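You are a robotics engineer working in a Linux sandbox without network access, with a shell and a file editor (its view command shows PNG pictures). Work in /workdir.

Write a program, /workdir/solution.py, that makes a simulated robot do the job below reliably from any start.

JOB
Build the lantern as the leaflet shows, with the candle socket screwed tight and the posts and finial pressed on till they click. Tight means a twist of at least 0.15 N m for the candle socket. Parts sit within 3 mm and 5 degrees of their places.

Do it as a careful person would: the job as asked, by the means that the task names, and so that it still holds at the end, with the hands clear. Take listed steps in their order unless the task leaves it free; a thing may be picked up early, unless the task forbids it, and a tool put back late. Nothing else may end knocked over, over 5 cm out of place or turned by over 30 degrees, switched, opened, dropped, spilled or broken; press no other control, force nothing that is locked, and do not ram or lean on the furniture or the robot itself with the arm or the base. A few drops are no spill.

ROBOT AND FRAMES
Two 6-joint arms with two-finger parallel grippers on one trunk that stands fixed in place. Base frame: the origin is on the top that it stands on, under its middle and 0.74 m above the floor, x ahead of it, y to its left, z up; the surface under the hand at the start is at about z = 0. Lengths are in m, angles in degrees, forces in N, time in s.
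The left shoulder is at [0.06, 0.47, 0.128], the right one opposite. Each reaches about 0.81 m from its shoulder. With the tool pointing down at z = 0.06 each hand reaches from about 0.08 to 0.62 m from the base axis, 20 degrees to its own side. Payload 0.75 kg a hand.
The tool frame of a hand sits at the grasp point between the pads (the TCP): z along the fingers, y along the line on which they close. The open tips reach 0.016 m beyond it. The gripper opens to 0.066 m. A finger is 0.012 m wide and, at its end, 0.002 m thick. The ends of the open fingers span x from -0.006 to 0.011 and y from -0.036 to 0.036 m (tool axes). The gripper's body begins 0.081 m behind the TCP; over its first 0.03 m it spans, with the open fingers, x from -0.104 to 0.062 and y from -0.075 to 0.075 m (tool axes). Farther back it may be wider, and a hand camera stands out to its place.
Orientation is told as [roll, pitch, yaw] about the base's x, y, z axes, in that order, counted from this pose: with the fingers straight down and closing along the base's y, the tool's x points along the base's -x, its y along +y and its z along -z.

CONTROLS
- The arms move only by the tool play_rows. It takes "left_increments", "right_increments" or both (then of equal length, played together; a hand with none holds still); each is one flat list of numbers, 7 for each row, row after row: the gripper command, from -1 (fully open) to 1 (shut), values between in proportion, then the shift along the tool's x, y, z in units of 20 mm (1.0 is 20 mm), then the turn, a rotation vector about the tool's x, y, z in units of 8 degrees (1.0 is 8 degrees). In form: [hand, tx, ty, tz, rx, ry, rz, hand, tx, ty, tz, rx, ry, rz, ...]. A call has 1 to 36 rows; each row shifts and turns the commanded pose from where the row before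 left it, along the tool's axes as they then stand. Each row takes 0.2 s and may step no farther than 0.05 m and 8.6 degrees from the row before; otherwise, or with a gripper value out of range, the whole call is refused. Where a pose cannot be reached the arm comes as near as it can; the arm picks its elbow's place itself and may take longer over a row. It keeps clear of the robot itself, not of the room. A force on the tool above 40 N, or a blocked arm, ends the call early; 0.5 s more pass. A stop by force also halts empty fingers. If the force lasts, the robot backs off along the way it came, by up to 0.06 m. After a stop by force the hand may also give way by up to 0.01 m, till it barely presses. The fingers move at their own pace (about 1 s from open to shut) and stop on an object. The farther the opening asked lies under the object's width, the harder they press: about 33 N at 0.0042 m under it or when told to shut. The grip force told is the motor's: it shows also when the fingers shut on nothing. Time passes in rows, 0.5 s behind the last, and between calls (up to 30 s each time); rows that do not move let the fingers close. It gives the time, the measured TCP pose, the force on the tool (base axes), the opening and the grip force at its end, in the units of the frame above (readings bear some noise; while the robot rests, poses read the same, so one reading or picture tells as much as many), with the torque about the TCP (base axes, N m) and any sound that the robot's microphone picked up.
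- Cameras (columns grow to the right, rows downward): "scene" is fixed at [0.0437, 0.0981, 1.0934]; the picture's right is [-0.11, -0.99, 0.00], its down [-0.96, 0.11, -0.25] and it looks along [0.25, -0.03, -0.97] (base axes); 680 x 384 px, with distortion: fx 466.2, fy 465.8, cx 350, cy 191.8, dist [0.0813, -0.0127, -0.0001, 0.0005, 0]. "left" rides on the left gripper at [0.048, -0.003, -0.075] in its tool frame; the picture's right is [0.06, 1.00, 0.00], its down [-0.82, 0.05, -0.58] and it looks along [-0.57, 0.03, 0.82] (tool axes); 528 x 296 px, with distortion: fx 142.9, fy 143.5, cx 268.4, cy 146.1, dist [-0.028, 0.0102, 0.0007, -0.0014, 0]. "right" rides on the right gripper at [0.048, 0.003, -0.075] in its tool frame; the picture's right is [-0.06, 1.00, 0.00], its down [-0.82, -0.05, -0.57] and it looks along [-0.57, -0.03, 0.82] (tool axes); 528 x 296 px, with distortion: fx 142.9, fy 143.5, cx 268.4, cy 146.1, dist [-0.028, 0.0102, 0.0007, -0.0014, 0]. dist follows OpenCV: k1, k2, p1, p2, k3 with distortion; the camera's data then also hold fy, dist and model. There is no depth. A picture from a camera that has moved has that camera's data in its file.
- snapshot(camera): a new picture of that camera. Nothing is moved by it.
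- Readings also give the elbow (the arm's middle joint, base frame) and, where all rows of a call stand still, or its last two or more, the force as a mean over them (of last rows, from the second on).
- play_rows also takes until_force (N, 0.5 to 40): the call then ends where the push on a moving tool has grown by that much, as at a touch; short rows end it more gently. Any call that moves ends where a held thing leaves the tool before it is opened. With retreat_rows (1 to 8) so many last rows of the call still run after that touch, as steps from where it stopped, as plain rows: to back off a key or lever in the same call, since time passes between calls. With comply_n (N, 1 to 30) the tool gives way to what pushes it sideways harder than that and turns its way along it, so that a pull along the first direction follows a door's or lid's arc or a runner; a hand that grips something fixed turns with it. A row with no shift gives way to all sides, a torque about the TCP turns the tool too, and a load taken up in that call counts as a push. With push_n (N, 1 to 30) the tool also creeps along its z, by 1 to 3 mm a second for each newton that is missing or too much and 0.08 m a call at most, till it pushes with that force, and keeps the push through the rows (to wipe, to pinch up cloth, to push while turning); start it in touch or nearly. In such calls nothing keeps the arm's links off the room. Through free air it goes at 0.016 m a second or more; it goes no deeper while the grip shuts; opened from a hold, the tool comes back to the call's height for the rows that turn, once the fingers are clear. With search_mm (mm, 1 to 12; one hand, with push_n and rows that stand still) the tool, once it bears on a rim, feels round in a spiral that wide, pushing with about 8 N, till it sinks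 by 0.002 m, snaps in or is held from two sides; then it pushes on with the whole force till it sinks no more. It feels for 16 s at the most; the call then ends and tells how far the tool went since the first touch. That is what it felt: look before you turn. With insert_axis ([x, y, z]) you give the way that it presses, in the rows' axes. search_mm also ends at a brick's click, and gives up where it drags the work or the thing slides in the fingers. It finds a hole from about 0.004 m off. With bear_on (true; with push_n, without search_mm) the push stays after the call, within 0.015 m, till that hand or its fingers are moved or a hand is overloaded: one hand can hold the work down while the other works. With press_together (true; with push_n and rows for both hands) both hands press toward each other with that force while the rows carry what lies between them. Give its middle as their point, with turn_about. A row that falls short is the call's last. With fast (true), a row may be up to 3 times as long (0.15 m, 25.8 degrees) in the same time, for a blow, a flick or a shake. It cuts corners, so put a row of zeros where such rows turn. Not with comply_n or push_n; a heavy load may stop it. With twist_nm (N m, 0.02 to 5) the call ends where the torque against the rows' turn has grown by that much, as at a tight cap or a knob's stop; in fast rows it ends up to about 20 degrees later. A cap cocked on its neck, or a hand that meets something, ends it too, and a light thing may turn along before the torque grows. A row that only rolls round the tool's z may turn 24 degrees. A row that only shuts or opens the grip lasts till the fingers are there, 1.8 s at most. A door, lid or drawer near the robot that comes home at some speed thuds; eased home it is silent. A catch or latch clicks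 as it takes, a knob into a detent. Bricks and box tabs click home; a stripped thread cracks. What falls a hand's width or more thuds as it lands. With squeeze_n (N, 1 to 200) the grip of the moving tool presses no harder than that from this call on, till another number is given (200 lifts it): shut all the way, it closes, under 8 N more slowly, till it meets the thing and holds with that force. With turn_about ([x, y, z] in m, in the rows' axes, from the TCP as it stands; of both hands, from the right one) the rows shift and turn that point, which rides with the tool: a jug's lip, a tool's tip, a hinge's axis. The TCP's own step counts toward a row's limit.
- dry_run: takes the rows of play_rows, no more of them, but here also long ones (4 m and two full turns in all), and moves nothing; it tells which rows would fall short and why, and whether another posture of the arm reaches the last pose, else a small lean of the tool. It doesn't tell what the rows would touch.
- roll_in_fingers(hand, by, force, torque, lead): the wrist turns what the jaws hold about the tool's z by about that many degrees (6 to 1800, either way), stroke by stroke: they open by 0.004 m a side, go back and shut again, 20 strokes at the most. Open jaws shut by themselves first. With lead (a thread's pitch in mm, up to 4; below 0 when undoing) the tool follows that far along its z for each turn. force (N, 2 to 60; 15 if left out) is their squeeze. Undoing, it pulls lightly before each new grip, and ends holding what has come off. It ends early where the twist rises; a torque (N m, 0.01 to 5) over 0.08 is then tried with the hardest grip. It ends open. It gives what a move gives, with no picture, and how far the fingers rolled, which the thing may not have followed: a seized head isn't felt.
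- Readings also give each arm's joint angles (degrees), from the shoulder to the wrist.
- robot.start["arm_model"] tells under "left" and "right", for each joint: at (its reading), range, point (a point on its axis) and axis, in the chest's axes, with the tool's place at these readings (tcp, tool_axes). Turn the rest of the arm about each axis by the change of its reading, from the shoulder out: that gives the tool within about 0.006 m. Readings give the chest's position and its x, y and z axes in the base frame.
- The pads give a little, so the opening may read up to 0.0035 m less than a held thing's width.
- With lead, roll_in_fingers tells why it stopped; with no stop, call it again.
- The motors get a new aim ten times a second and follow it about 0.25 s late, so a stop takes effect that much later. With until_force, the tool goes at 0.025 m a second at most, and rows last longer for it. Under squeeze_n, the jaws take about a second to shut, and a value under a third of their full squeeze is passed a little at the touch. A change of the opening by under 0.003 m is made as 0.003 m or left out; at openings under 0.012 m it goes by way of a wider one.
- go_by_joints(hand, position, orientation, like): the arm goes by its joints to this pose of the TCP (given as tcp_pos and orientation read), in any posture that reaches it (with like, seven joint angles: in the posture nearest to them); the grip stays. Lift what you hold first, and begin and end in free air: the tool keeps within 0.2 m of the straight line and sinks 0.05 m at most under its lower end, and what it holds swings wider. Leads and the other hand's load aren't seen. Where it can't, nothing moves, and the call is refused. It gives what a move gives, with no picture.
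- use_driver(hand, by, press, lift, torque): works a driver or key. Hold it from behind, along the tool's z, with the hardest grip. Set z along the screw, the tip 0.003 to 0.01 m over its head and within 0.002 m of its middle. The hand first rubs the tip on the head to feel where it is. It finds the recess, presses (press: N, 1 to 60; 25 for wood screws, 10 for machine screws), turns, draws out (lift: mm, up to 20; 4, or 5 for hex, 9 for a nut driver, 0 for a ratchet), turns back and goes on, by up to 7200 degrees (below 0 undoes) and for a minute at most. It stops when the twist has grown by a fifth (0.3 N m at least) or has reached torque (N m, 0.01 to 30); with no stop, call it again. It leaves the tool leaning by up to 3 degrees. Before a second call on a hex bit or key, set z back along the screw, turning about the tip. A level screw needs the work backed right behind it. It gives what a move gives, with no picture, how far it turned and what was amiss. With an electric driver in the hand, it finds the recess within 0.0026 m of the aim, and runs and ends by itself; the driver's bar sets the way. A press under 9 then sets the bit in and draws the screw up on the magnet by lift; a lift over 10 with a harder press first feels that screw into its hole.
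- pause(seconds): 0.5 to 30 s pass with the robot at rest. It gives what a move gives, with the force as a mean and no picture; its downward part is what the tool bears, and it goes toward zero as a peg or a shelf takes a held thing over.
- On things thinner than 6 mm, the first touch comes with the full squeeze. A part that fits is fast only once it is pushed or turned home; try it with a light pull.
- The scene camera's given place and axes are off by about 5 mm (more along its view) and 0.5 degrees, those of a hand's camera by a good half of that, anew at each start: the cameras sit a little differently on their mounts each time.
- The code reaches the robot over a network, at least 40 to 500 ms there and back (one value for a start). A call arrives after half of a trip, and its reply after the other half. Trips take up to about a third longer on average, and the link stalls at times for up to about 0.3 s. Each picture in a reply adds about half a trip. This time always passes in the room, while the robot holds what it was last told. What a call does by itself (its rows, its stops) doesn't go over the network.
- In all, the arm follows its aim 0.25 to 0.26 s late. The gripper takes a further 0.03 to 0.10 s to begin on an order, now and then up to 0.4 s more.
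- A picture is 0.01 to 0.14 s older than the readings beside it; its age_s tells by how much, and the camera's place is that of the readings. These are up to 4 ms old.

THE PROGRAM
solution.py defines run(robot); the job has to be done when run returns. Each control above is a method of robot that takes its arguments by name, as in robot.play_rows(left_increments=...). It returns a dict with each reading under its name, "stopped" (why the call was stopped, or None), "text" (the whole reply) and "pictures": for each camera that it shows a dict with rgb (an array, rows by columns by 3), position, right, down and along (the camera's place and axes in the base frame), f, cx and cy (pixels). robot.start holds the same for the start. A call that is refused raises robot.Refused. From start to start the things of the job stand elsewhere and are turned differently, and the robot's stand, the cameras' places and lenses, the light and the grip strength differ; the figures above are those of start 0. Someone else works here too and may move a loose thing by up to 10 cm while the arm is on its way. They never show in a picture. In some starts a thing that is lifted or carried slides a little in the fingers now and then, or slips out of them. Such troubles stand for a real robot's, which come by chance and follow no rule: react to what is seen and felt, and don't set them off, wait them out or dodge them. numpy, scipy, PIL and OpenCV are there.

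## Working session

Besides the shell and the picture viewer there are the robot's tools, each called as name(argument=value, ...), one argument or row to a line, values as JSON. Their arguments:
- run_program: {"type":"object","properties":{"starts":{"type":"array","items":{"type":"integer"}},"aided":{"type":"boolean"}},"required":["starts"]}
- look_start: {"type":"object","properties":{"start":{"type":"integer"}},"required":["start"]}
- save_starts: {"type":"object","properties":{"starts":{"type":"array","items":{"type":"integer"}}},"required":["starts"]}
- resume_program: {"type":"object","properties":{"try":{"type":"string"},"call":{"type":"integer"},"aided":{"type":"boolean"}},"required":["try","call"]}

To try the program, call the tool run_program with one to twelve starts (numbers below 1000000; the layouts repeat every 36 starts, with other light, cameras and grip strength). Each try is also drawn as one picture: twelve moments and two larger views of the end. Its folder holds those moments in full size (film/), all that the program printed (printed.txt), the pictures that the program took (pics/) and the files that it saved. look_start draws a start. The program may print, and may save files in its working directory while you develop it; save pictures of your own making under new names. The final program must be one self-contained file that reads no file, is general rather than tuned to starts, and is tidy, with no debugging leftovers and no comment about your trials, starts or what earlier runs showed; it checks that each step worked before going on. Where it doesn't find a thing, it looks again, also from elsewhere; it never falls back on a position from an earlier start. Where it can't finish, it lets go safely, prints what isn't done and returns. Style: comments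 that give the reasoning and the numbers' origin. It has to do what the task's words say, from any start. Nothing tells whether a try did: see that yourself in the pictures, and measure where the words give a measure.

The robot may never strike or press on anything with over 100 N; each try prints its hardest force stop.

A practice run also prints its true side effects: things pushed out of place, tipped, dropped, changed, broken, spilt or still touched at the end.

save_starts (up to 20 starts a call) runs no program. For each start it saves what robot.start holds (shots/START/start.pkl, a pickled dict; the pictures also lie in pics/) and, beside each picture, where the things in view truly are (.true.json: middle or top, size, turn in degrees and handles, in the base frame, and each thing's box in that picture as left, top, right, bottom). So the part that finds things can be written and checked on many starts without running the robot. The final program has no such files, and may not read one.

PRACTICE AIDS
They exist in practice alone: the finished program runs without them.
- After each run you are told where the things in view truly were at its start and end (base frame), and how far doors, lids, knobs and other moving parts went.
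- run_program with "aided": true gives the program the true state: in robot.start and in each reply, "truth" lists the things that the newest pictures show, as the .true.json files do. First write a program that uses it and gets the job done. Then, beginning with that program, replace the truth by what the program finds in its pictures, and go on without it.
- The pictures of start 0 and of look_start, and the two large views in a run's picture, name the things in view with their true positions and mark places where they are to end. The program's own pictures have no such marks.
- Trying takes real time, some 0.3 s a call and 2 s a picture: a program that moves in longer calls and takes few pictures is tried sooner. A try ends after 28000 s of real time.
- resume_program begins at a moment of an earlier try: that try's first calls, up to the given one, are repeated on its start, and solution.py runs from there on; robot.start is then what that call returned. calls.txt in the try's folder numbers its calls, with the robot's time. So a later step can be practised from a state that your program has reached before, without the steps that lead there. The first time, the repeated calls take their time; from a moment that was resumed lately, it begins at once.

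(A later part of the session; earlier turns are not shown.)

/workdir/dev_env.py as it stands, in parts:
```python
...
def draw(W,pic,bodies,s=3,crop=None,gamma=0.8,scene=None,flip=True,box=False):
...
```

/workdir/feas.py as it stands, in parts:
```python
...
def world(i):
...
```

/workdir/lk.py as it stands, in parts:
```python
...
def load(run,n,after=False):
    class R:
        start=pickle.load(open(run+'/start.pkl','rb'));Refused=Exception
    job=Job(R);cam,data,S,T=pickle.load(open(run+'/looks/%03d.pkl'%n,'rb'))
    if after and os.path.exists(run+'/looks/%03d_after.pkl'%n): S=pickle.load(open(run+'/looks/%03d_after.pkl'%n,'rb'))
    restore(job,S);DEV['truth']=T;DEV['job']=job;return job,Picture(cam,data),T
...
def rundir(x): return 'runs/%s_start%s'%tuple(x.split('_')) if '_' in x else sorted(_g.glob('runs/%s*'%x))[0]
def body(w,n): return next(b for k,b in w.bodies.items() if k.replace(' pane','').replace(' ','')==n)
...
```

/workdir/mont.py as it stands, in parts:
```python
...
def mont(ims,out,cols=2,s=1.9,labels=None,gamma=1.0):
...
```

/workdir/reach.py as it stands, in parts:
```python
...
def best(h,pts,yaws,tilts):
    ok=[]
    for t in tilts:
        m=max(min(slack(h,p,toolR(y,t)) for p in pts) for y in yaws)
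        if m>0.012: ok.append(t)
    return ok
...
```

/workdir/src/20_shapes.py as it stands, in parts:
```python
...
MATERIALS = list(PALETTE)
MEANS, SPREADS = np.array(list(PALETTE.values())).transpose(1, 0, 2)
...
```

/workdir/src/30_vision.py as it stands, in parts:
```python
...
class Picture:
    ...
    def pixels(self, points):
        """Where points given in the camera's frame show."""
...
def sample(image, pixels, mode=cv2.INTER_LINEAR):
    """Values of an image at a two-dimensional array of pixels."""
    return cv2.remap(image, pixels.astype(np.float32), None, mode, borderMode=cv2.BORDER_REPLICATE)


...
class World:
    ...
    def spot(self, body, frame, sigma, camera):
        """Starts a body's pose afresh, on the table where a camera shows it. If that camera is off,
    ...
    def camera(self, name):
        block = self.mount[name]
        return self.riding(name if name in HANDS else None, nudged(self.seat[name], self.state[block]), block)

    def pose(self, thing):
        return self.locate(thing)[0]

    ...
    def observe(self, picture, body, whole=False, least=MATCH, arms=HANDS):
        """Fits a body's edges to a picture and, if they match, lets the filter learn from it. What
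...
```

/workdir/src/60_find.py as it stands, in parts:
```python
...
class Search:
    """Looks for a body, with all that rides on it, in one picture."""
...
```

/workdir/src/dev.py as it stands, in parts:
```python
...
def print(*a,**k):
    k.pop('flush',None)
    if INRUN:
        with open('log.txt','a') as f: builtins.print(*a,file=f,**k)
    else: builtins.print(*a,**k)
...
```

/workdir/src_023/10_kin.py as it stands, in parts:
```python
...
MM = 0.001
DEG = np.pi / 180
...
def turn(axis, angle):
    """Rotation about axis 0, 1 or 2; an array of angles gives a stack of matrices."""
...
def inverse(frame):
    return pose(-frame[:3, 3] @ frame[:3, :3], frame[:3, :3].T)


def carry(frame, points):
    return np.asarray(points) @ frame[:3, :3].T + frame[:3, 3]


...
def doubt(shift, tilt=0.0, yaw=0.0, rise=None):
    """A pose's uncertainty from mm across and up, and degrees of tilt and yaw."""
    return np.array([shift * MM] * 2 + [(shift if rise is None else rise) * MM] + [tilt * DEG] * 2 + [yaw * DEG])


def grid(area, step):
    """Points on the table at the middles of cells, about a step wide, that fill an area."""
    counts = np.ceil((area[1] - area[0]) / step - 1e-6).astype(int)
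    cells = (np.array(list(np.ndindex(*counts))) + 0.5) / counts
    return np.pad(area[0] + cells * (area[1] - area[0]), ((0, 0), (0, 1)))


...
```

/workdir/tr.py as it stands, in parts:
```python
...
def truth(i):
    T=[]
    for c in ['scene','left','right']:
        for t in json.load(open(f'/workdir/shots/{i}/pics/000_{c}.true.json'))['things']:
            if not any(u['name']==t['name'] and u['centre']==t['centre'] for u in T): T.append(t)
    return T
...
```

```bash
cd /workdir; cat src/40_motion.py
```

```text
# ---------------------------------------------------------------------------------- keeping clear

OPEN = 66 * MM


@functools.lru_cache(None)
def finger_balls(width):
    """Balls (x, y, z, radius) that fill the two tapering fingers, in the tool frame."""
    balls = []
    for z in (15, 10, 3, -6, -18, -32, -48, -62):
        radius = np.interp(z, (-55, -35, -15, 5, 16), (25, 23, 15.5, 7, 2)) / 2
        near, far = np.interp(z, (-62, -40, 16), (26, 20, 8.3)), np.interp(z, (-55, 16), (-28, -1.5))
        for x, side in itertools.product(np.linspace(far + 0.7 * radius, near - 0.7 * radius, 3), (1, -1)):
            balls.append((x, side * (width / MM / 2 + radius), z, radius))
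    return np.array(balls) * MM


# Rail, motor housing, camera and wrist, as the other hand's camera shows them, and 3 mm more.
HAND_BALLS = np.array([(x, y, -84, 16) for x in (-18, 10) for y in range(-63, 64, 18)]
                      + [(x, y, z, 19) for x in (-45, -72, -101) for y in (-11, 11) for z in (-105, -122)]
                      + [(52, 0, -81, 15), (38, 0, -104, 15)] + [(0, 0, z, 46) for z in (-130, -165, -200)]) * MM
FOREARM_BALLS = np.array([(0, 0, z, 36 if 90 < z < 200 else 52) for z in range(0, 281, 40)]) * MM
UPPER_ARM_BALLS = np.array([(0, 0, z, 52) for z in range(130, 311, 45)]) * MM


def load_balls(shape, frame):
    """Points all over a held shape, as balls without a radius."""
    points = []
    for middle, half in shape.bulk:
        size = half if len(half) == 3 else half[[0, 0, 1]]
        grid = np.array(list(itertools.product(*(np.linspace(-1, 1, 2 + int(h / 0.012)) for h in size))))
        if len(half) == 2:
            grid[:, :2] = unit(grid[:, :2])
        points.append(middle + size * grid[np.abs(grid).max(axis=1) > 0.7])
    return np.pad(carry(frame, np.vstack(points)), ((0, 0), (0, 1)))


def arm_balls(width, load=None, settled=False):
    """Balls that fill the upper arm, the forearm and the hand with its load, and what their gaps count. Once
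    a hand is settled by eye, the fingers' place is known much better than the rest, and theirs count threefold."""
    hand = [(HAND_BALLS, 1), (finger_balls(round(width, 3)), 3 if settled else 1)]
    if load is not None:
        hand.append((load_balls(load.shape, load.local), 1))
    return [np.vstack([np.c_[balls, np.full(len(balls), gain)] for balls, gain in link])
            for link in ([(UPPER_ARM_BALLS, 1)], [(FOREARM_BALLS, 1)], hand)]


def gaps_to(things, points, far):
    """How far each point is from the bulk of some (shape, pose) pairs, as long as that is not far."""
    gaps, squares = np.full(len(points), far), np.square(points).sum(axis=1)
    for shape, frame in things:
        for middle, half in shape.bulk:
            middle = carry(frame, middle)
            near = np.flatnonzero(squares - 2 * points @ middle + middle @ middle < (np.linalg.norm(half) + far) ** 2)
            local = np.abs((points[near] - middle) @ frame[:3, :3])
            beyond = (local if len(half) == 3 else np.c_[np.hypot(local[:, 0], local[:, 1]), local[:, 2]]) - half
            distance = np.linalg.norm(np.maximum(beyond, 0), axis=1) + np.minimum(beyond.max(axis=1), 0)
            gaps[near] = np.minimum(gaps[near], distance)
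    return gaps


class Room:
    """Tells how far one arm stays from the table and from a list of (shape, pose) pairs."""

    def __init__(self, world, hand, things, balls, table=True):
        self.world, self.hand, self.things, self.balls, self.table = world, hand, things, balls, table
        self.radius, self.gain = np.vstack(balls)[:, 3:].T

    def clearance(self, joints):
        """The least gap for each row of joints; gaps over 5 cm are not told apart."""
        joints = np.atleast_2d(joints)
        if len(joints) >= 400:
            return np.concatenate([self.clearance(some) for some in np.array_split(joints, len(joints) // 200)])
        points = np.concatenate([balls[:, :3] @ frame[:, :3, :3].transpose(0, 2, 1) + frame[:, None, :3, 3]
                                 for balls, frame in zip(self.balls, self.world.links(self.hand, joints))], axis=1)
        gaps = gaps_to(self.things, points.reshape(-1, 3), 0.11).reshape(points.shape[:2])
        if self.table:
            gaps = np.minimum(gaps, points[..., 2])
        return np.minimum(((gaps - self.radius) * self.gain).min(axis=1), 0.05)

    def route(self, start, goal):
        """Joint waypoints from start to goal: straight if that is free, else up and over."""
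        def lifted(joints, height):
            return np.clip(solve(self.hand, raised(forward(self.hand, joints), height)), JOINT_LOW, JOINT_HIGH)

        def trials():
            yield [start, goal]
            for up, down in sorted(itertools.product((0, 0.03, 0.07, 0.12, 0.18), repeat=2), key=sum)[1:]:
                yield [start, lifted(start, up), lifted(goal, down), goal]
            random = self.world.random
            for count in range(400):
                ends = lifted(start, random.uniform(0, 0.12)), lifted(goal, random.uniform(0, 0.12))
                ways = np.linspace(*ends, 3 + count % 2)[1:-1]
                ways = ways + random.normal(size=ways.shape) * (18, 14, 14, 25, 20, 25) * DEG * (0.5 + count / 300)
                yield [start, ends[0], *np.clip(ways - (0, 10 * DEG, 0, 0, 0, 0), JOINT_LOW, JOINT_HIGH), ends[1], goal]

        # In mid-air the arm cuts corners and trails by a centimetre or two; near the ends it may
        # be as close to things as the ends themselves are.
        ends = self.clearance(np.array([start, goal]))
        if ends[1] < -4 * MM:
            raise NoWay(f"there is no room for the {self.hand} arm")
        best, shortfall = None, np.inf
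        for count, trial in enumerate(trials()):
            path = np.vstack([start, *between(trial, 2.5 * DEG)])
            gone = np.cumsum(np.append(0, np.linalg.norm(np.diff(path, axis=0), axis=1))) * 0.3
            wanted = np.minimum(0.03, np.minimum(ends[0] + 0.25 * gone, ends[1] + 0.25 * (gone[-1] - gone)))
            gaps = self.clearance(path)
            short = (wanted - gaps).max() + (gaps < np.minimum(ends.min() - MM, 4 * MM)).any()
            short += joint_room(path).min() < min(*joint_room(path[[0, -1]]), 0) - 2 * DEG
            if short < shortfall:
                best, shortfall = trial, short
            if shortfall < (2 + count / 25) * MM:
                return best
        raise NoWay(f"the {self.hand} arm has no free way")


def between(waypoints, step):
    """Rows of joints, no more than a step apart, that lead from the first waypoint through the rest."""
    return [row for a, b in zip(waypoints, waypoints[1:]) if np.abs(b - a).max() > 1e-6
            for row in np.linspace(a, b, 1 + int(np.ceil(np.abs(b - a).max() / step)))[1:]]


# ---------------------------------------------------------------------------------- moving

# In N m per radian, from the force that the readings tell for a command beyond a stop.
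STIFFNESS = np.array([66, 160, 212, 100, 100, 30])


def lag(joints):
    """How far friction keeps each joint behind its command, as moves to and fro show it. The
    shoulder's grows with the load as the arm stretches out."""
    return np.array([0.33 * DEG, 0.52 * DEG + 0.0068 * joints[1], 0.42 * DEG, 0.05 * DEG, 0.05 * DEG, 0.25 * DEG])


def sides(change):
    """The side to which each joint's command leads for a move: none where it hardly has to turn."""
    return np.clip(change / (0.12 * DEG), -1, 1)


def resting_poses(world, hand):
    """Poses close to the shoulder; first come those that hide least of the work from the scene camera."""
    eye = world.camera("scene")[0][:3, 3]
    spots = np.array(list(itertools.product(np.arange(0.03, 0.54, 0.03), np.arange(-0.45, 0.63, 0.03), [0.0])))
    poses = []
    for outward, (radius, height, lean) in itertools.product((0, 20, 45, 70, 95), ((0.2, 0.3, 0), (0.3, 0.42, 40))):
        towards = -SENSE[hand] * outward * DEG
        poses.append(pose(SHOULDER[hand] * (1, 1, 0) + turn(2, towards) @ (radius, 0, height),
                          tool_axes(towards, lean * DEG)))
    return np.array(sorted(poses, key=lambda tool: hidden(world.arm(hand, solve(hand, tool)), eye, spots)))


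class Arms:
    """Drives the arms to true poses, through their readings' errors and their joints' friction."""

    def __init__(self, robot, world):
        self.robot, self.world = robot, world
        self.reply = robot.start
        self.opening = dict.fromkeys(HANDS, OPEN)
        self.clicked = False                # whether a click was heard since this was last cleared
        self.aim = dict(world.joints)       # the commanded joints, as far as they are known
        self.rests = {hand: resting_poses(world, hand) for hand in HANDS}

    def call(self, control, **arguments):
        try:
            reply = dict(getattr(self.robot, control)(**arguments))
        except self.robot.Refused as refusal:
            raise Trouble(f"{control} was refused: {refusal}") from None
        self.clicked |= "snap" in str(reply.get("heard"))
        return reply

    def move(self, hand, rows, **options):
        """Plays rows of a shift and a turn in the tool's axes, with the fingers at their opening."""
        rows = np.c_[np.full(len(rows), 1 - 2 * self.opening[hand] / OPEN), np.divide(rows, [0.02] * 3 + [8 * DEG] * 3)]
        self.reply = self.call("play_rows", **{hand + "_increments": rows.ravel().tolist()}, **options)
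        # A row that is out of reach also ends the call, but is told under a name of its own.
        self.reply["stopped"] = next((name for name in self.reply if "out of reach" in name), self.reply["stopped"])
        for side in HANDS:
            self.world.read_joints(side, solve(side, read_pose(self.reply, side)))
            self.world.width[side] = self.reply[side + "_width"]
        return self.reply["stopped"]

    def play(self, hand, aims, **options):
        """Plays one row for each row of joints, or more where the step is too long for one."""
        rows, last = [], forward(hand, self.aim[hand])
        for tool in forward(hand, np.array(aims)):
            step = inverse(last) @ tool
            shift, twist = step[:3, 3], spin_of(step[:3, :3])
            count = int(max(np.linalg.norm(shift) / 0.048, np.linalg.norm(twist) / (8.4 * DEG))) + 1
            rows += [np.append(shift @ spin(twist * k / count), twist) / count for k in range(count)]
            last = tool
        for first in range(0, len(rows), 36):
            if self.move(hand, rows[first:first + 36], **options):
                break
        stopped, joints = self.reply["stopped"] or "", self.world.joints[hand]
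        if "on the row's line" in stopped:
            way = np.array([self.aim[hand], *between([self.aim[hand], *aims], 0.05 * DEG)])
            joints = way[np.linalg.norm((forward(hand, way) - forward(hand, joints))[:, :3, 3], axis=1).argmin()]
        elif "out of reach" in stopped:
            self.world.barred[hand].append(aims[-1])
        self.aim[hand] = joints if stopped else aims[-1]
        return self.reply

    def room(self, hand):
        world, load = self.world, self.world.load(hand)
        return Room(world, hand, world.scene([OTHER[hand]], [load]),
                    arm_balls(max(world.width[hand], self.opening[hand]), load))

    def free(self, reply):
        if reply["stopped"]:
            raise Trouble(f"a move was cut short: {reply['stopped']}")

    def arrive(self, hand, route, tool, trust):
        """Plays a route and ends it from half a degree beyond the friction's reach, with every joint
        turning as it will when the tool sinks. The lag is then known, and with it the command;
        trust is how much this one reading counts in that, as each move has some noise of its own."""
        goal = route[-1]
        change = self.world.joints_for(hand, raised(tool, -0.01)) - goal
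        way, behind = np.where(change > -0.02 * DEG, 1, -1), lag(goal)
        rest = goal + sides(change) * behind
        rows = between(route[:-1] + [goal - way * (behind + 0.5 * DEG)], 6 * DEG)
        self.free(self.play(hand, rows + rows[-1:] + [goal + way * behind] * 2 + [rest]))
        self.aim[hand] = rest + trust * (self.world.joints[hand] - goal)

    def travel(self, hand, tool, *next_poses):
        """Goes to a pose round whatever is in the way, ready to sink from there; into a tight place it
        goes straight down. The other arm withdraws if it hinders that or the poses that come next."""
        world, other = self.world, OTHER[hand]
        goals = world.joints_for(hand, np.array([tool, *next_poses]))
        if joint_room(goals[0]) < -3 * DEG:
            raise NoWay(f"the {hand} arm does not reach")
        balls = self.room(hand).balls
        if Room(world, hand, world.arm(other, world.joints[other]), balls, table=False).clearance(goals).min() < 5 * MM:
            self.park(other)
        if self.room(hand).clearance(goals[0])[0] < -4 * MM:
            raise NoWay(f"there is no room for the {hand} arm")
        over = raised(tool, self.headroom(hand, tool))
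        try:
            route = self.room(hand).route(world.joints[hand], world.joints_for(hand, over))
        except NoWay:
            self.park(other)
            route = self.room(hand).route(world.joints[hand], world.joints_for(hand, over))
        self.arrive(hand, route, over, 1.0)
        if over[2, 3] > tool[2, 3]:
            self.settle(hand, over, 3 * MM)
            self.free(self.slide(hand, tool))

    def visit(self, hand, tool):
        """Goes roughly to a pose, which is enough for a look. If something stops it, it is not tried again."""
        goal = self.world.joints_for(hand, tool)
        if np.abs(goal - self.world.joints[hand]).max() > 3 * DEG:
            rows = between(self.room(hand).route(self.world.joints[hand], goal), 6 * DEG)
            if self.play(hand, rows + rows[-1:])["stopped"]:
                self.world.barred[hand].append(goal)
                self.free(self.reply)

    def park(self, hand):
        joints = self.world.joints_for(hand, self.rests[hand])
        free = (self.room(hand).clearance(joints) > 0.03) & ~self.world.bars(hand, joints)
        self.visit(hand, self.rests[hand][free.argmax() if free.any() else self.room(hand).clearance(joints).argmax()])

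    def settle(self, hand, tool, near, point=(0, 0, 0)):
        """Moves to a pose close by, again and again until a point of the tool is near enough to its aim."""
        for count in range(5):
            error = carry(self.world.pose(hand), point) - carry(tool, point)
            if np.linalg.norm(error * (1, 1, 0.5)) < near * (1 + count / 8) and miss(self.world.pose(hand), tool)[1] < DEG:
                return
            self.arrive(hand, [self.aim[hand], self.world.joints_for(hand, tool)], tool, 0.6)

    def line(self, hand, tool, step):
        """Rows straight to a pose, each joint's command leading by its lag."""
        start = self.world.pose(hand)
        twist = np.append(tool[:3, 3] - start[:3, 3], spin_of(tool[:3, :3] @ start[:3, :3].T))
        length = np.linalg.norm(twist[:3])
        count = int(length / step) + 1
        path = self.world.joints_for(hand, np.array([nudged(start, twist * k / count) for k in range(count + 1)]))
        return [joints + sides((joints - before) * count * min(0.01 / max(length, 1e-4), 1)) * lag(joints)
                for before, joints in zip(path, path[1:])]

    def slide(self, hand, tool, step=8 * MM, **options):
        rows = self.line(hand, tool, step)
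        return self.play(hand, rows + rows[-1:], **options)

    def sink(self, hand, tool, step):
        """Slides gently down to a pose and tells how far short of it the tool stays. Friction alone can
        trip the stop on force or hold the tool back, so it only counts as blocked if a further push of
        up to 12 mm (5 to 13 N) takes it no farther."""
        def short():
            return self.world.pose(hand)[2, 3] - tool[2, 3]

        while short() > 3 * MM:
            stopped, before = self.slide(hand, tool, step, until_force=10)["stopped"], short()
            if before > 3 * MM:
                self.slide(hand, raised(tool, max(before - 12 * MM, 0) if stopped else -min(before, 6 * MM)), step)
            if not stopped or before - short() < 3 * MM:
                break
        left = short()
        if left > 3 * MM:
            self.press(hand, np.zeros(3), 0)        # a push would go on growing as the joints creep
        return left

    def headroom(self, hand, tool, least=0.0):
        """How far straight over a pose, and at least so far if the arm reaches, the hand and its load
        are 2 cm clear of everything, or as clear as they get."""
        heights = np.union1d(np.arange(0, least + 0.15, 0.01), [least])
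        joints = self.world.joints_for(hand, raised([tool] * len(heights), heights))
        reached = np.logical_and.accumulate((joint_room(joints) > -4 * DEG) | (heights == 0))
        merit = 10 * np.minimum(heights, least) + np.minimum(self.room(hand).clearance(joints), 0.02)
        return heights[merit[reached].argmax()]

    def rise(self, hand, least=0.0):
        """Rises straight, by some height and out of any tight place."""
        height = self.headroom(hand, self.world.pose(hand), least)
        if height > 0:
            self.free(self.slide(hand, raised(self.world.pose(hand), height), 12 * MM))

    def roll(self, hand, angle, step, **options):
        """Turns the tool about its own z, which takes the last joint alone."""
        count = int(abs(angle) / step) + 1
        stopped = self.move(hand, [(0, 0, 0, 0, 0, angle / count)] * count, **options)
        self.aim[hand] = self.world.joints[hand] if stopped else self.aim[hand] + (0, 0, 0, 0, 0, SENSE[hand] * angle)
        return self.reply

    def press(self, hand, point, force):
        """Presses a point straight down. A soft joint pushes by as much as its command lies beyond
        it, so each is sent as far ahead as its share of the force asks; 0 takes the push off."""
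        joints = self.world.joints[hand]
        ahead = -force * (lever(point - self.world.pose(hand)[:3, 3]) @ jacobian(hand, joints))[2] / STIFFNESS
        aim = joints + ahead + sides(ahead) * lag(joints)
        return self.play(hand, [*np.linspace(self.aim[hand], aim, 5)[1:], aim, aim])

    def grip(self, hand, opening, **options):
        self.opening[hand] = opening
        return self.play(hand, [self.aim[hand]] * 3, **options)
```

```bash
cd /workdir; export OMP_NUM_THREADS=1 OPENBLAS_NUM_THREADS=1; cat > t4.py <<'E'
from lk import *
names=set()
for i in range(36):
    T=truth(i);T=list(T.values()) if isinstance(T,dict) else T
    names|={t['name'] for t in T}
    for t in T:
        if 'leaf' in t['name'] and i<6: print(i,{k:v for k,v in t.items()})
print(names)
E
python3 t4.py | cut -c1-400; ls runs | tr '\n' ' ' | cut -c1-1500
```

```text
{'pane holder', 'tin roof', 'lantern base', 'red pane', 'post holder', 'grooved post', 'yellow pane', 'green pane', 'top frame', 'blue pane', 'candle socket', 'tack tin', 'drip dish', 'roof finial', 'lantern candle'}
003_start0 004_start0 005_start30 005_start9 006_start0 007_start9 008_start9 009_start9 010_start9 011_start9 012_start22 012_start9 013_start9 014_start9 015_start2 016_start2 017_start14 017_start17 017_start2 017_start20 017_start23 017_start5 018_start14 018_start2 018_start23 018_start5 019_start14 019_start2 019_start23 019_start9 020_start0 020_start1 020_start2 020_start3 021_start14 021_start2 021_start23 021_start9 022_start0 022_start1 022_start10 022_start14 022_start26 022_start28 022_start4 022_start5 023_start11 023_start12 023_start13 023_start15 023_start3 023_start6 023_start7 023_start8 024_start11 024_start15 024_start3 024_start52 024_start53 024_start54 024_start55 024_start56 024_start57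 024_start58 024_start60 024_start7 
```

```bash
cd /workdir; export OMP_NUM_THREADS=1 OPENBLAS_NUM_THREADS=1; cat > t3.py <<'E'
from lk import *
import glob
def looks_like(S,name):
    def L(k): return np.exp(-np.square((S.tint-MEANS[k])/SPREADS[k]).sum(axis=2)/6)
    own=L(MATERIALS.index(name))
    return ((2*own/(own+L(0)+0.05)-1)*(S.covered==0)).astype(np.float32)
def face(body):
    if body.name=='leaflet':
        y,z=np.meshgrid(np.arange(-234,235,12),np.arange(-18,330,12));P=np.c_[0*y.ravel(),y.ravel(),z.ravel()]
        return P*MM,np.where((abs(P[:,1])<210)&(P[:,2]>0)&(P[:,2]<305),1,-1),'paper'
    x,y=np.meshgrid(np.arange(6,215,12),np.arange(-699,700,12));P=np.c_[x.ravel(),y.ravel(),0*x.ravel()+115]
    P=P[abs(P[:,1])>236]
    return P*MM,np.where((abs(P[:,1])>260)&(abs(P[:,1])<681),1,-1),'shelf'
def votes(S,body,shifts):
    P,wt,mat=face(body);cam=S.world.camera('scene')[0];m=looks_like(S,mat)
    seen_=carry(inverse(cam)@body.rests[0][0],P)
    return np.concatenate([sample(m,S.picture.pixels(seen_+(s@cam[:3,:3])[:,None]))@wt for s in np.array_split(shifts,10)])/np.sum(wt>0)
AREA=np.array([(0.36,-0.14),(0.62,0.32)]);shifts=grid(AREA,0.006)
ims=[]
items=sorted(glob.glob('runs/02[1-4]_*'))
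for r in items:
    V={};out=r[5:].replace('_start','_')
    for k in(1,2):
        job,pic,T=load(r,k);w=job.world
        if pic.camera!='scene': out+=' k2 not scene';continue
        for b in w.bodies.values():
            if b.parent is None: b.local=None
        for b in(job.leaflet,job.shelves):
            v=votes(Search(w,pic,b),b,shifts);V[b.name]=V.get(b.name,0)+v
            out+=' %s %s %.2f'%(b.name[0],(shifts[V[b.name].argmax()][:2]/MM).astype(int).tolist(),V[b.name].max()/k)
        out+=' |'
    if pic.camera!='scene': print(out);continue
    for b in(job.leaflet,job.shelves):
        F=pose(shifts[V[b.name].argmax()])@b.rests[0][0]
        w.spot(b,F,doubt(5,.05,.1 if b is job.shelves else 1,.05),'scene');sh=w.observe(pic,b,least=.3)
        out+=' %.2f %s'%(sh or -1,((b.local-F)[:2,3]/MM).astype(int).tolist())
    print(out)
    ims.append(cv2.resize(draw(w,pic,[job.shelves,job.leaflet],s=1,flip=False)[:260],None,fx=.55,fy=.55,interpolation=cv2.INTER_AREA))
mont(ims,'v/a.png',cols=4,s=1)
E
time python3 t3.py
```

```text
Traceback (most recent call last):
  File "/workdir/t3.py", line 29, in <module>
    v=votes(Search(w,pic,b),b,shifts);V[b.name]=V.get(b.name,0)+v
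  File "/workdir/t3.py", line 15, in votes
    P,wt,mat=face(body);cam=S.world.camera('scene')[0];m=looks_like(S,mat)
                                                         ~~~~~~~~~~^^^^^^^
  File "/workdir/t3.py", line 6, in looks_like
    return ((2*own/(own+L(0)+0.05)-1)*(S.covered==0)).astype(np.float32)
            ~~~~~~~~~~~~~~~~~~~~~~~~~^^~~~~~~~~~~~~~
ValueError: operands could not be broadcast together with shapes (384,680) (384,681) 

real	0m0.585s
user	0m0.513s
sys	0m0.061s
```

```bash
cd /workdir; export OMP_NUM_THREADS=1 OPENBLAS_NUM_THREADS=1; sed -i 's/(S.covered==0))/(S.covered[:384,:680]==0))/' t3.py; time python3 t3.py
```

```text
021_14 l [546, 54] 0.34 s [534, 78] 0.54 | l [546, 54] 0.37 s [540, 78] 0.60 | 1.00 [4, 11] 0.56 [8, 1]
021_2 l [516, 84] 0.28 s [534, 72] 0.65 | l [522, 84] 0.34 s [540, 72] 0.63 | 1.00 [-1, -5] 0.76 [10, 0]
021_23 l [534, 60] 0.34 s [534, 66] 0.58 | l [528, 54] 0.36 s [528, 72] 0.62 | 1.00 [2, 4] 0.85 [7, 1]
021_9 l [552, 72] 0.27 s [546, 66] 0.51 | l [552, 72] 0.33 s [546, 66] 0.56 | 1.00 [0, 6] 0.72 [9, 9]
022_0 l [557, 54] 0.10 s [534, 84] 0.54 | l [552, 54] 0.18 s [534, 72] 0.57 | 1.00 [0, 0] 0.69 [7, -2]
022_1 l [492, 48] 0.16 s [528, 84] 0.40 | l [487, 54] 0.22 s [528, 84] 0.43 | 1.00 [1, -1] 0.76 [5, -7]
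022_10 l [552, 149] 0.41 s [540, 167] 0.50 | l [546, 161] 0.41 s [534, 173] 0.53 | 0.97 [-1, 2] 0.74 [1, 1]
022_14 l [546, 54] 0.34 s [534, 78] 0.54 | l [552, 60] 0.37 s [540, 78] 0.60 | 1.00 [0, 8] 0.58 [7, 2]
022_26 l [575, 60] 0.36 s [563, 78] 0.68 | l [563, 66] 0.34 s [552, 78] 0.68 | 0.97 [-4, 6] 0.78 [2, 0]
022_28 l [487, -65] 0.12 s [522, -17] 0.50 | l [487, -53] 0.19 s [528, -11] 0.54 | 0.99 [9, 0] 0.70 [15, -9]
022_4 l [487, 6] 0.23 s [475, 24] 0.50 | l [492, 12] 0.29 s [481, 24] 0.57 | 1.00 [1, 0] 0.78 [9, -1]
022_5 l [557, 72] 0.29 s [552, 84] 0.44 | l [563, 54] 0.28 s [552, 84] 0.52 | 1.00 [3, 2] 0.83 [5, 1]
023_11 l [451, 95] 0.12 s [528, 78] 0.56 | l [457, 90] 0.18 s [534, 78] 0.57 | 0.96 [12, -15] 0.76 [11, -5]
023_12 l [557, 0] 0.17 s [540, 72] 0.41 | l [557, 66] 0.26 s [540, 72] 0.46 | 1.00 [-2, 2] 0.81 [6, 2]
023_13 l [492, -17] 0.12 s [487, 24] 0.42 | l [492, -17] 0.20 s [487, 24] 0.48 | 1.00 [0, 4] 0.76 [7, -5]
023_15 l [498, 84] 0.11 s [540, 78] 0.41 | l [504, 84] 0.19 s [540, 72] 0.41 | 1.00 [0, 1] 0.78 [6, -3]
023_3 l [534, 155] 0.27 s [534, 173] 0.54 | l [534, 155] 0.27 s [540, 179] 0.57 | 1.00 [1, 8] 0.74 [6, 0]
023_6 l [475, 167] 0.40 s [546, 161] 0.58 | l [475, 179] 0.40 s [546, 173] 0.63 | 0.97 [0, 5] 0.76 [2, 0]
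023_7 l [433, 101] 0.40 s [492, 125] 0.37 | l [433, 113] 0.40 s [487, 125] 0.49 | 1.00 [0, 2] 0.77 [4, 0]
023_8 l [510, 78] 0.14 s [534, 72] 0.45 | l [510, 84] 0.22 s [528, 72] 0.51 | 0.96 [3, 0] 0.76 [10, 0]
024_11 l [451, 95] 0.12 s [528, 78] 0.56 | l [457, 90] 0.18 s [534, 78] 0.53 | 0.97 [11, -15] 0.72 [10, -5]
024_15 l [498, 84] 0.11 s [540, 78] 0.41 | l [498, 84] 0.20 s [534, 72] 0.41 | 1.00 [0, 0] 0.81 [8, -4]
024_3 l [534, 155] 0.27 s [534, 173] 0.54 | l [534, 155] 0.26 s [534, 179] 0.54 | 1.00 [0, 8] 0.80 [9, 1]
024_52 l [546, 72] 0.34 s [534, 66] 0.43 | l [540, 72] 0.38 s [534, 66] 0.44 | 0.97 [1, -3] 0.83 [4, 0]
024_53 l [528, 95] 0.24 s [534, 66] 0.43 | l [528, 95] 0.31 s [528, 66] 0.47 | 1.00 [0, 3] 0.77 [9, 1]
024_54 l [540, 66] 0.15 s [528, 84] 0.57 | l [528, 66] 0.23 s [522, 84] 0.57 | 1.00 [7, 6] 0.76 [13, -4]
024_55 l [510, 42] 0.21 s [534, 66] 0.40 | l [510, 36] 0.27 s [540, 66] 0.41 | 1.00 [0, 3] 0.81 [8, 0]
024_56 l [463, 155] 0.18 s [534, 173] 0.42 | l [469, 155] 0.19 s [534, 173] 0.44 | 0.69 [-4, 0] 0.73 [11, 1]
024_57 l [510, 72] 0.07 s [540, 72] 0.44 | l [510, 72] 0.13 s [540, 72] 0.48 | 0.99 [2, -3] 0.73 [13, -3]
024_58 l [552, 179] 0.18 s [534, 125] 0.26 | l [575, 107] 0.20 s [540, 119] 0.32 | 0.99 [-9, -4] 0.07 [0, 0]
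024_60 l [528, 137] 0.31 s [546, 179] 0.63 | l [522, 149] 0.31 s [546, 185] 0.62 | 1.00 [2, -2] 0.78 [3, -1]
024_7 l [433, 101] 0.40 s [492, 125] 0.37 | l [433, 101] 0.40 s [487, 125] 0.47 | 1.00 [0, 7] 0.80 [6, -1]
real	0m51.453s
user	0m46.556s
sys	0m6.442s
```

View /workdir/v/a.png

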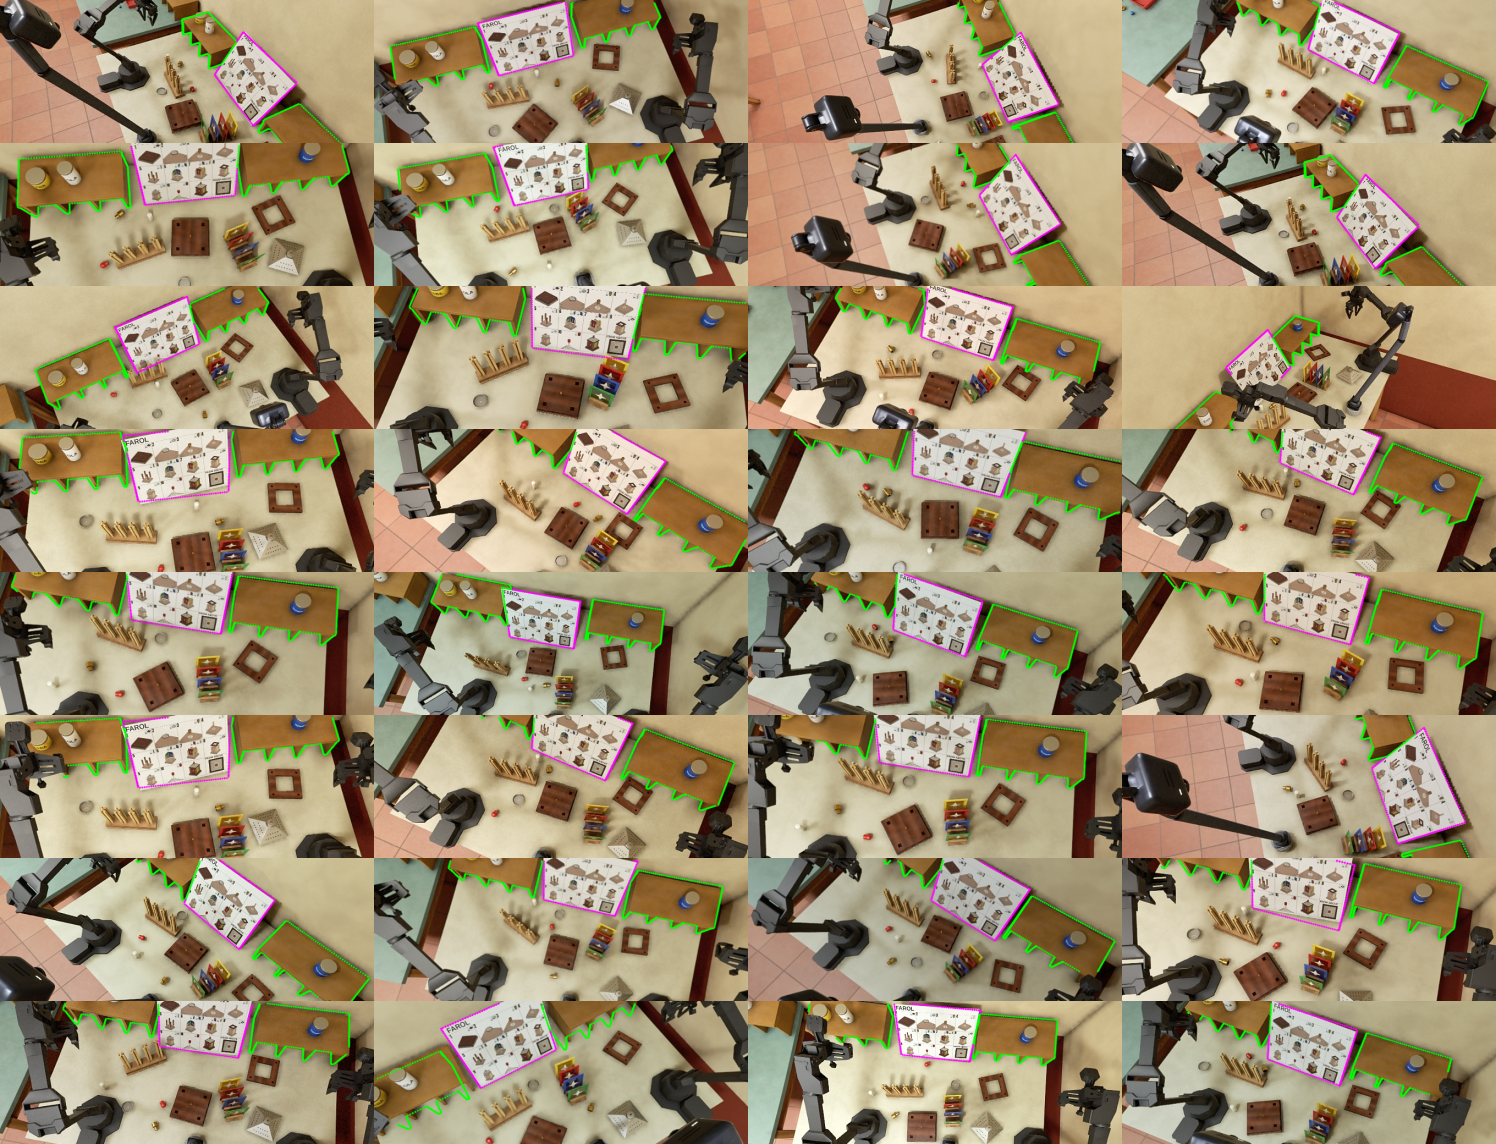

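```bash
cd /workdir; export OMP_NUM_THREADS=1 OPENBLAS_NUM_THREADS=1; cat > t4.py <<'E'
from lk import *
ims=[]
for r in('024_11','024_56','024_58'):
    job,pic,T=load(rundir(r),2);w=job.world
    for b in w.bodies.values():
        if b.parent is None: b.local=None
    S=Search(w,pic,job.leaflet);t=S.tint[:230]
    ims+=[pic.rgb[:230].astype(np.uint8),np.clip(np.dstack([128+400*t[...,1],128+128*t[...,0],128-400*t[...,2]]),0,255).astype(np.uint8)]
    if r=='024_58': print(t[100:110,500:520].mean((0,1)),t[60:70,470:480].mean((0,1)),t[150:160,100:120].mean((0,1)))
mont(ims,'v/a.png',cols=2,s=1)
E
python3 t4.py
```

```text
[ 0. -0.  0.] [-0.1  0.   0. ] [-0.5  0.3  0.5]
```

View /workdir/v/a.png

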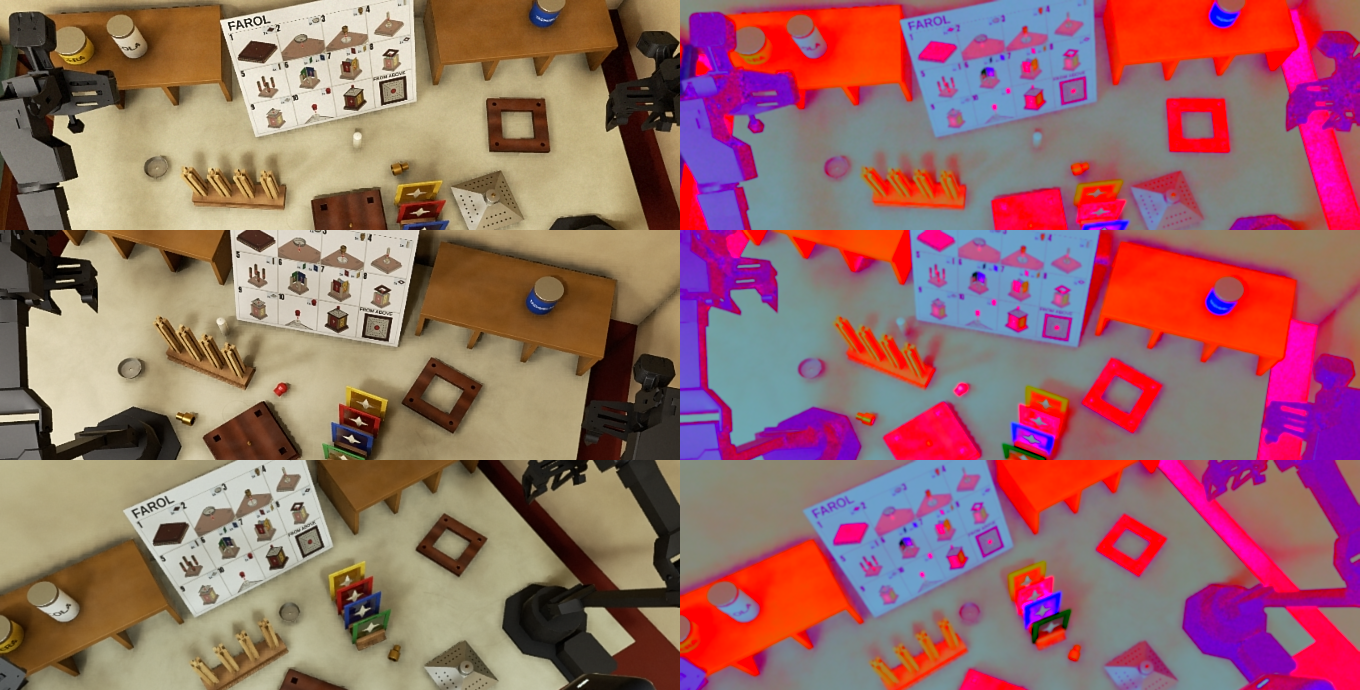

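```bash
cd /workdir; export OMP_NUM_THREADS=1 OPENBLAS_NUM_THREADS=1; python3 - <<'E'
s=open('t3.py').read()
a=s.index('def votes');
s=s[:a]+'''def votes(S,body,shifts,yaws):
    P,wt,mat=face(body);cam=S.world.camera('scene')[0];m=looks_like(S,mat);out=[]
    for a in yaws:
        seen_=carry(inverse(cam)@pose(axes=turn(2,a))@body.rests[0][0],P)
        out.append(np.concatenate([sample(m,S.picture.pixels(seen_+(s@cam[:3,:3])[:,None]))@wt for s in np.array_split(shifts,10)])/np.sum(wt>0))
    return np.array(out)
AREA=np.array([(0.39,-0.10),(0.60,0.26)]);shifts=grid(AREA,0.008)
ims=[]
items=[rundir(x) for x in sys.argv[1:]]
Y={'leaflet':np.arange(-16,17,4)*DEG,'shelves':[0]}
for r in items:
    V={};out=r[5:].replace('_start','_');best={}
    for k in(1,2):
        job,pic,T=load(r,k);w=job.world
        for b in w.bodies.values():
            if b.parent is None: b.local=None
        for b in(job.leaflet,job.shelves):
            v=votes(Search(w,pic,b),b,shifts,Y[b.name]);V[b.name]=V.get(b.name,0)+v
            i,j=np.unravel_index(V[b.name].argmax(),v.shape);best[b.name]=pose(shifts[j],turn(2,Y[b.name][i]))@b.rests[0][0]
            out+=' %s %s %.0f %.2f'%(b.name[0],(shifts[j][:2]/MM).astype(int).tolist(),Y[b.name][i]/DEG,V[b.name].max()/k)
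        out+=' |'
    for b in(job.leaflet,job.shelves):
        F=best[b.name]
        w.spot(b,F,doubt(5,.05,.1 if b is job.shelves else 2,.05),'scene');sh=w.observe(pic,b,least=.3)
        out+=' %.2f %s'%(sh or -1,((b.local-F)[:2,3]/MM).astype(int).tolist())
    print(out)
    ims.append(draw(w,pic,[job.shelves,job.leaflet],s=1,flip=False)[:230])
mont(ims,'v/a.png',cols=2,s=1)
'''
open('t3.py','w').write(s)
E
time python3 t3.py 024_11 024_56 024_58 022_28 024_57 024_54 023_13 022_0
```

```text
024_11 l [471, 79] 8 0.13 s [526, 79] 0 0.56 | l [471, 79] 8 0.21 s [533, 72] 0 0.53 | 1.00 [3, -6] 0.69 [10, 0]
024_56 l [479, 144] 8 0.23 s [533, 176] 0 0.42 | l [479, 144] 8 0.23 s [533, 176] 0 0.44 | 1.00 [3, 8] 0.73 [11, 0]
024_58 l [557, 183] -4 0.18 s [533, 127] 0 0.26 | l [564, 111] -4 0.21 s [541, 120] 0 0.32 | 1.00 [-2, -8] 0.11 [0, 0]
022_28 l [502, -80] 8 0.13 s [518, -16] 0 0.50 | l [487, -56] 0 0.19 s [533, -16] 0 0.54 | 0.91 [6, 3] 0.70 [11, -5]
024_57 l [518, 63] 4 0.07 s [541, 72] 0 0.44 | l [510, 63] 4 0.14 s [541, 72] 0 0.48 | 0.99 [2, 3] 0.74 [12, -2]
024_54 l [588, 7] 16 0.17 s [533, 88] 0 0.57 | l [526, 72] 0 0.22 s [526, 88] 0 0.56 | 1.00 [7, 1] 0.77 [11, -7]
023_13 l [479, -16] 0 0.11 s [487, 23] 0 0.42 | l [495, -16] 0 0.19 s [487, 23] 0 0.48 | 1.00 [0, 3] 0.76 [7, -5]
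022_0 l [557, 39] 0 0.10 s [541, 72] 0 0.53 | l [549, 47] 0 0.17 s [533, 72] 0 0.57 | 1.00 [1, 2] 0.71 [7, -2]
real	0m17.544s
user	0m17.100s
sys	0m0.894s
```

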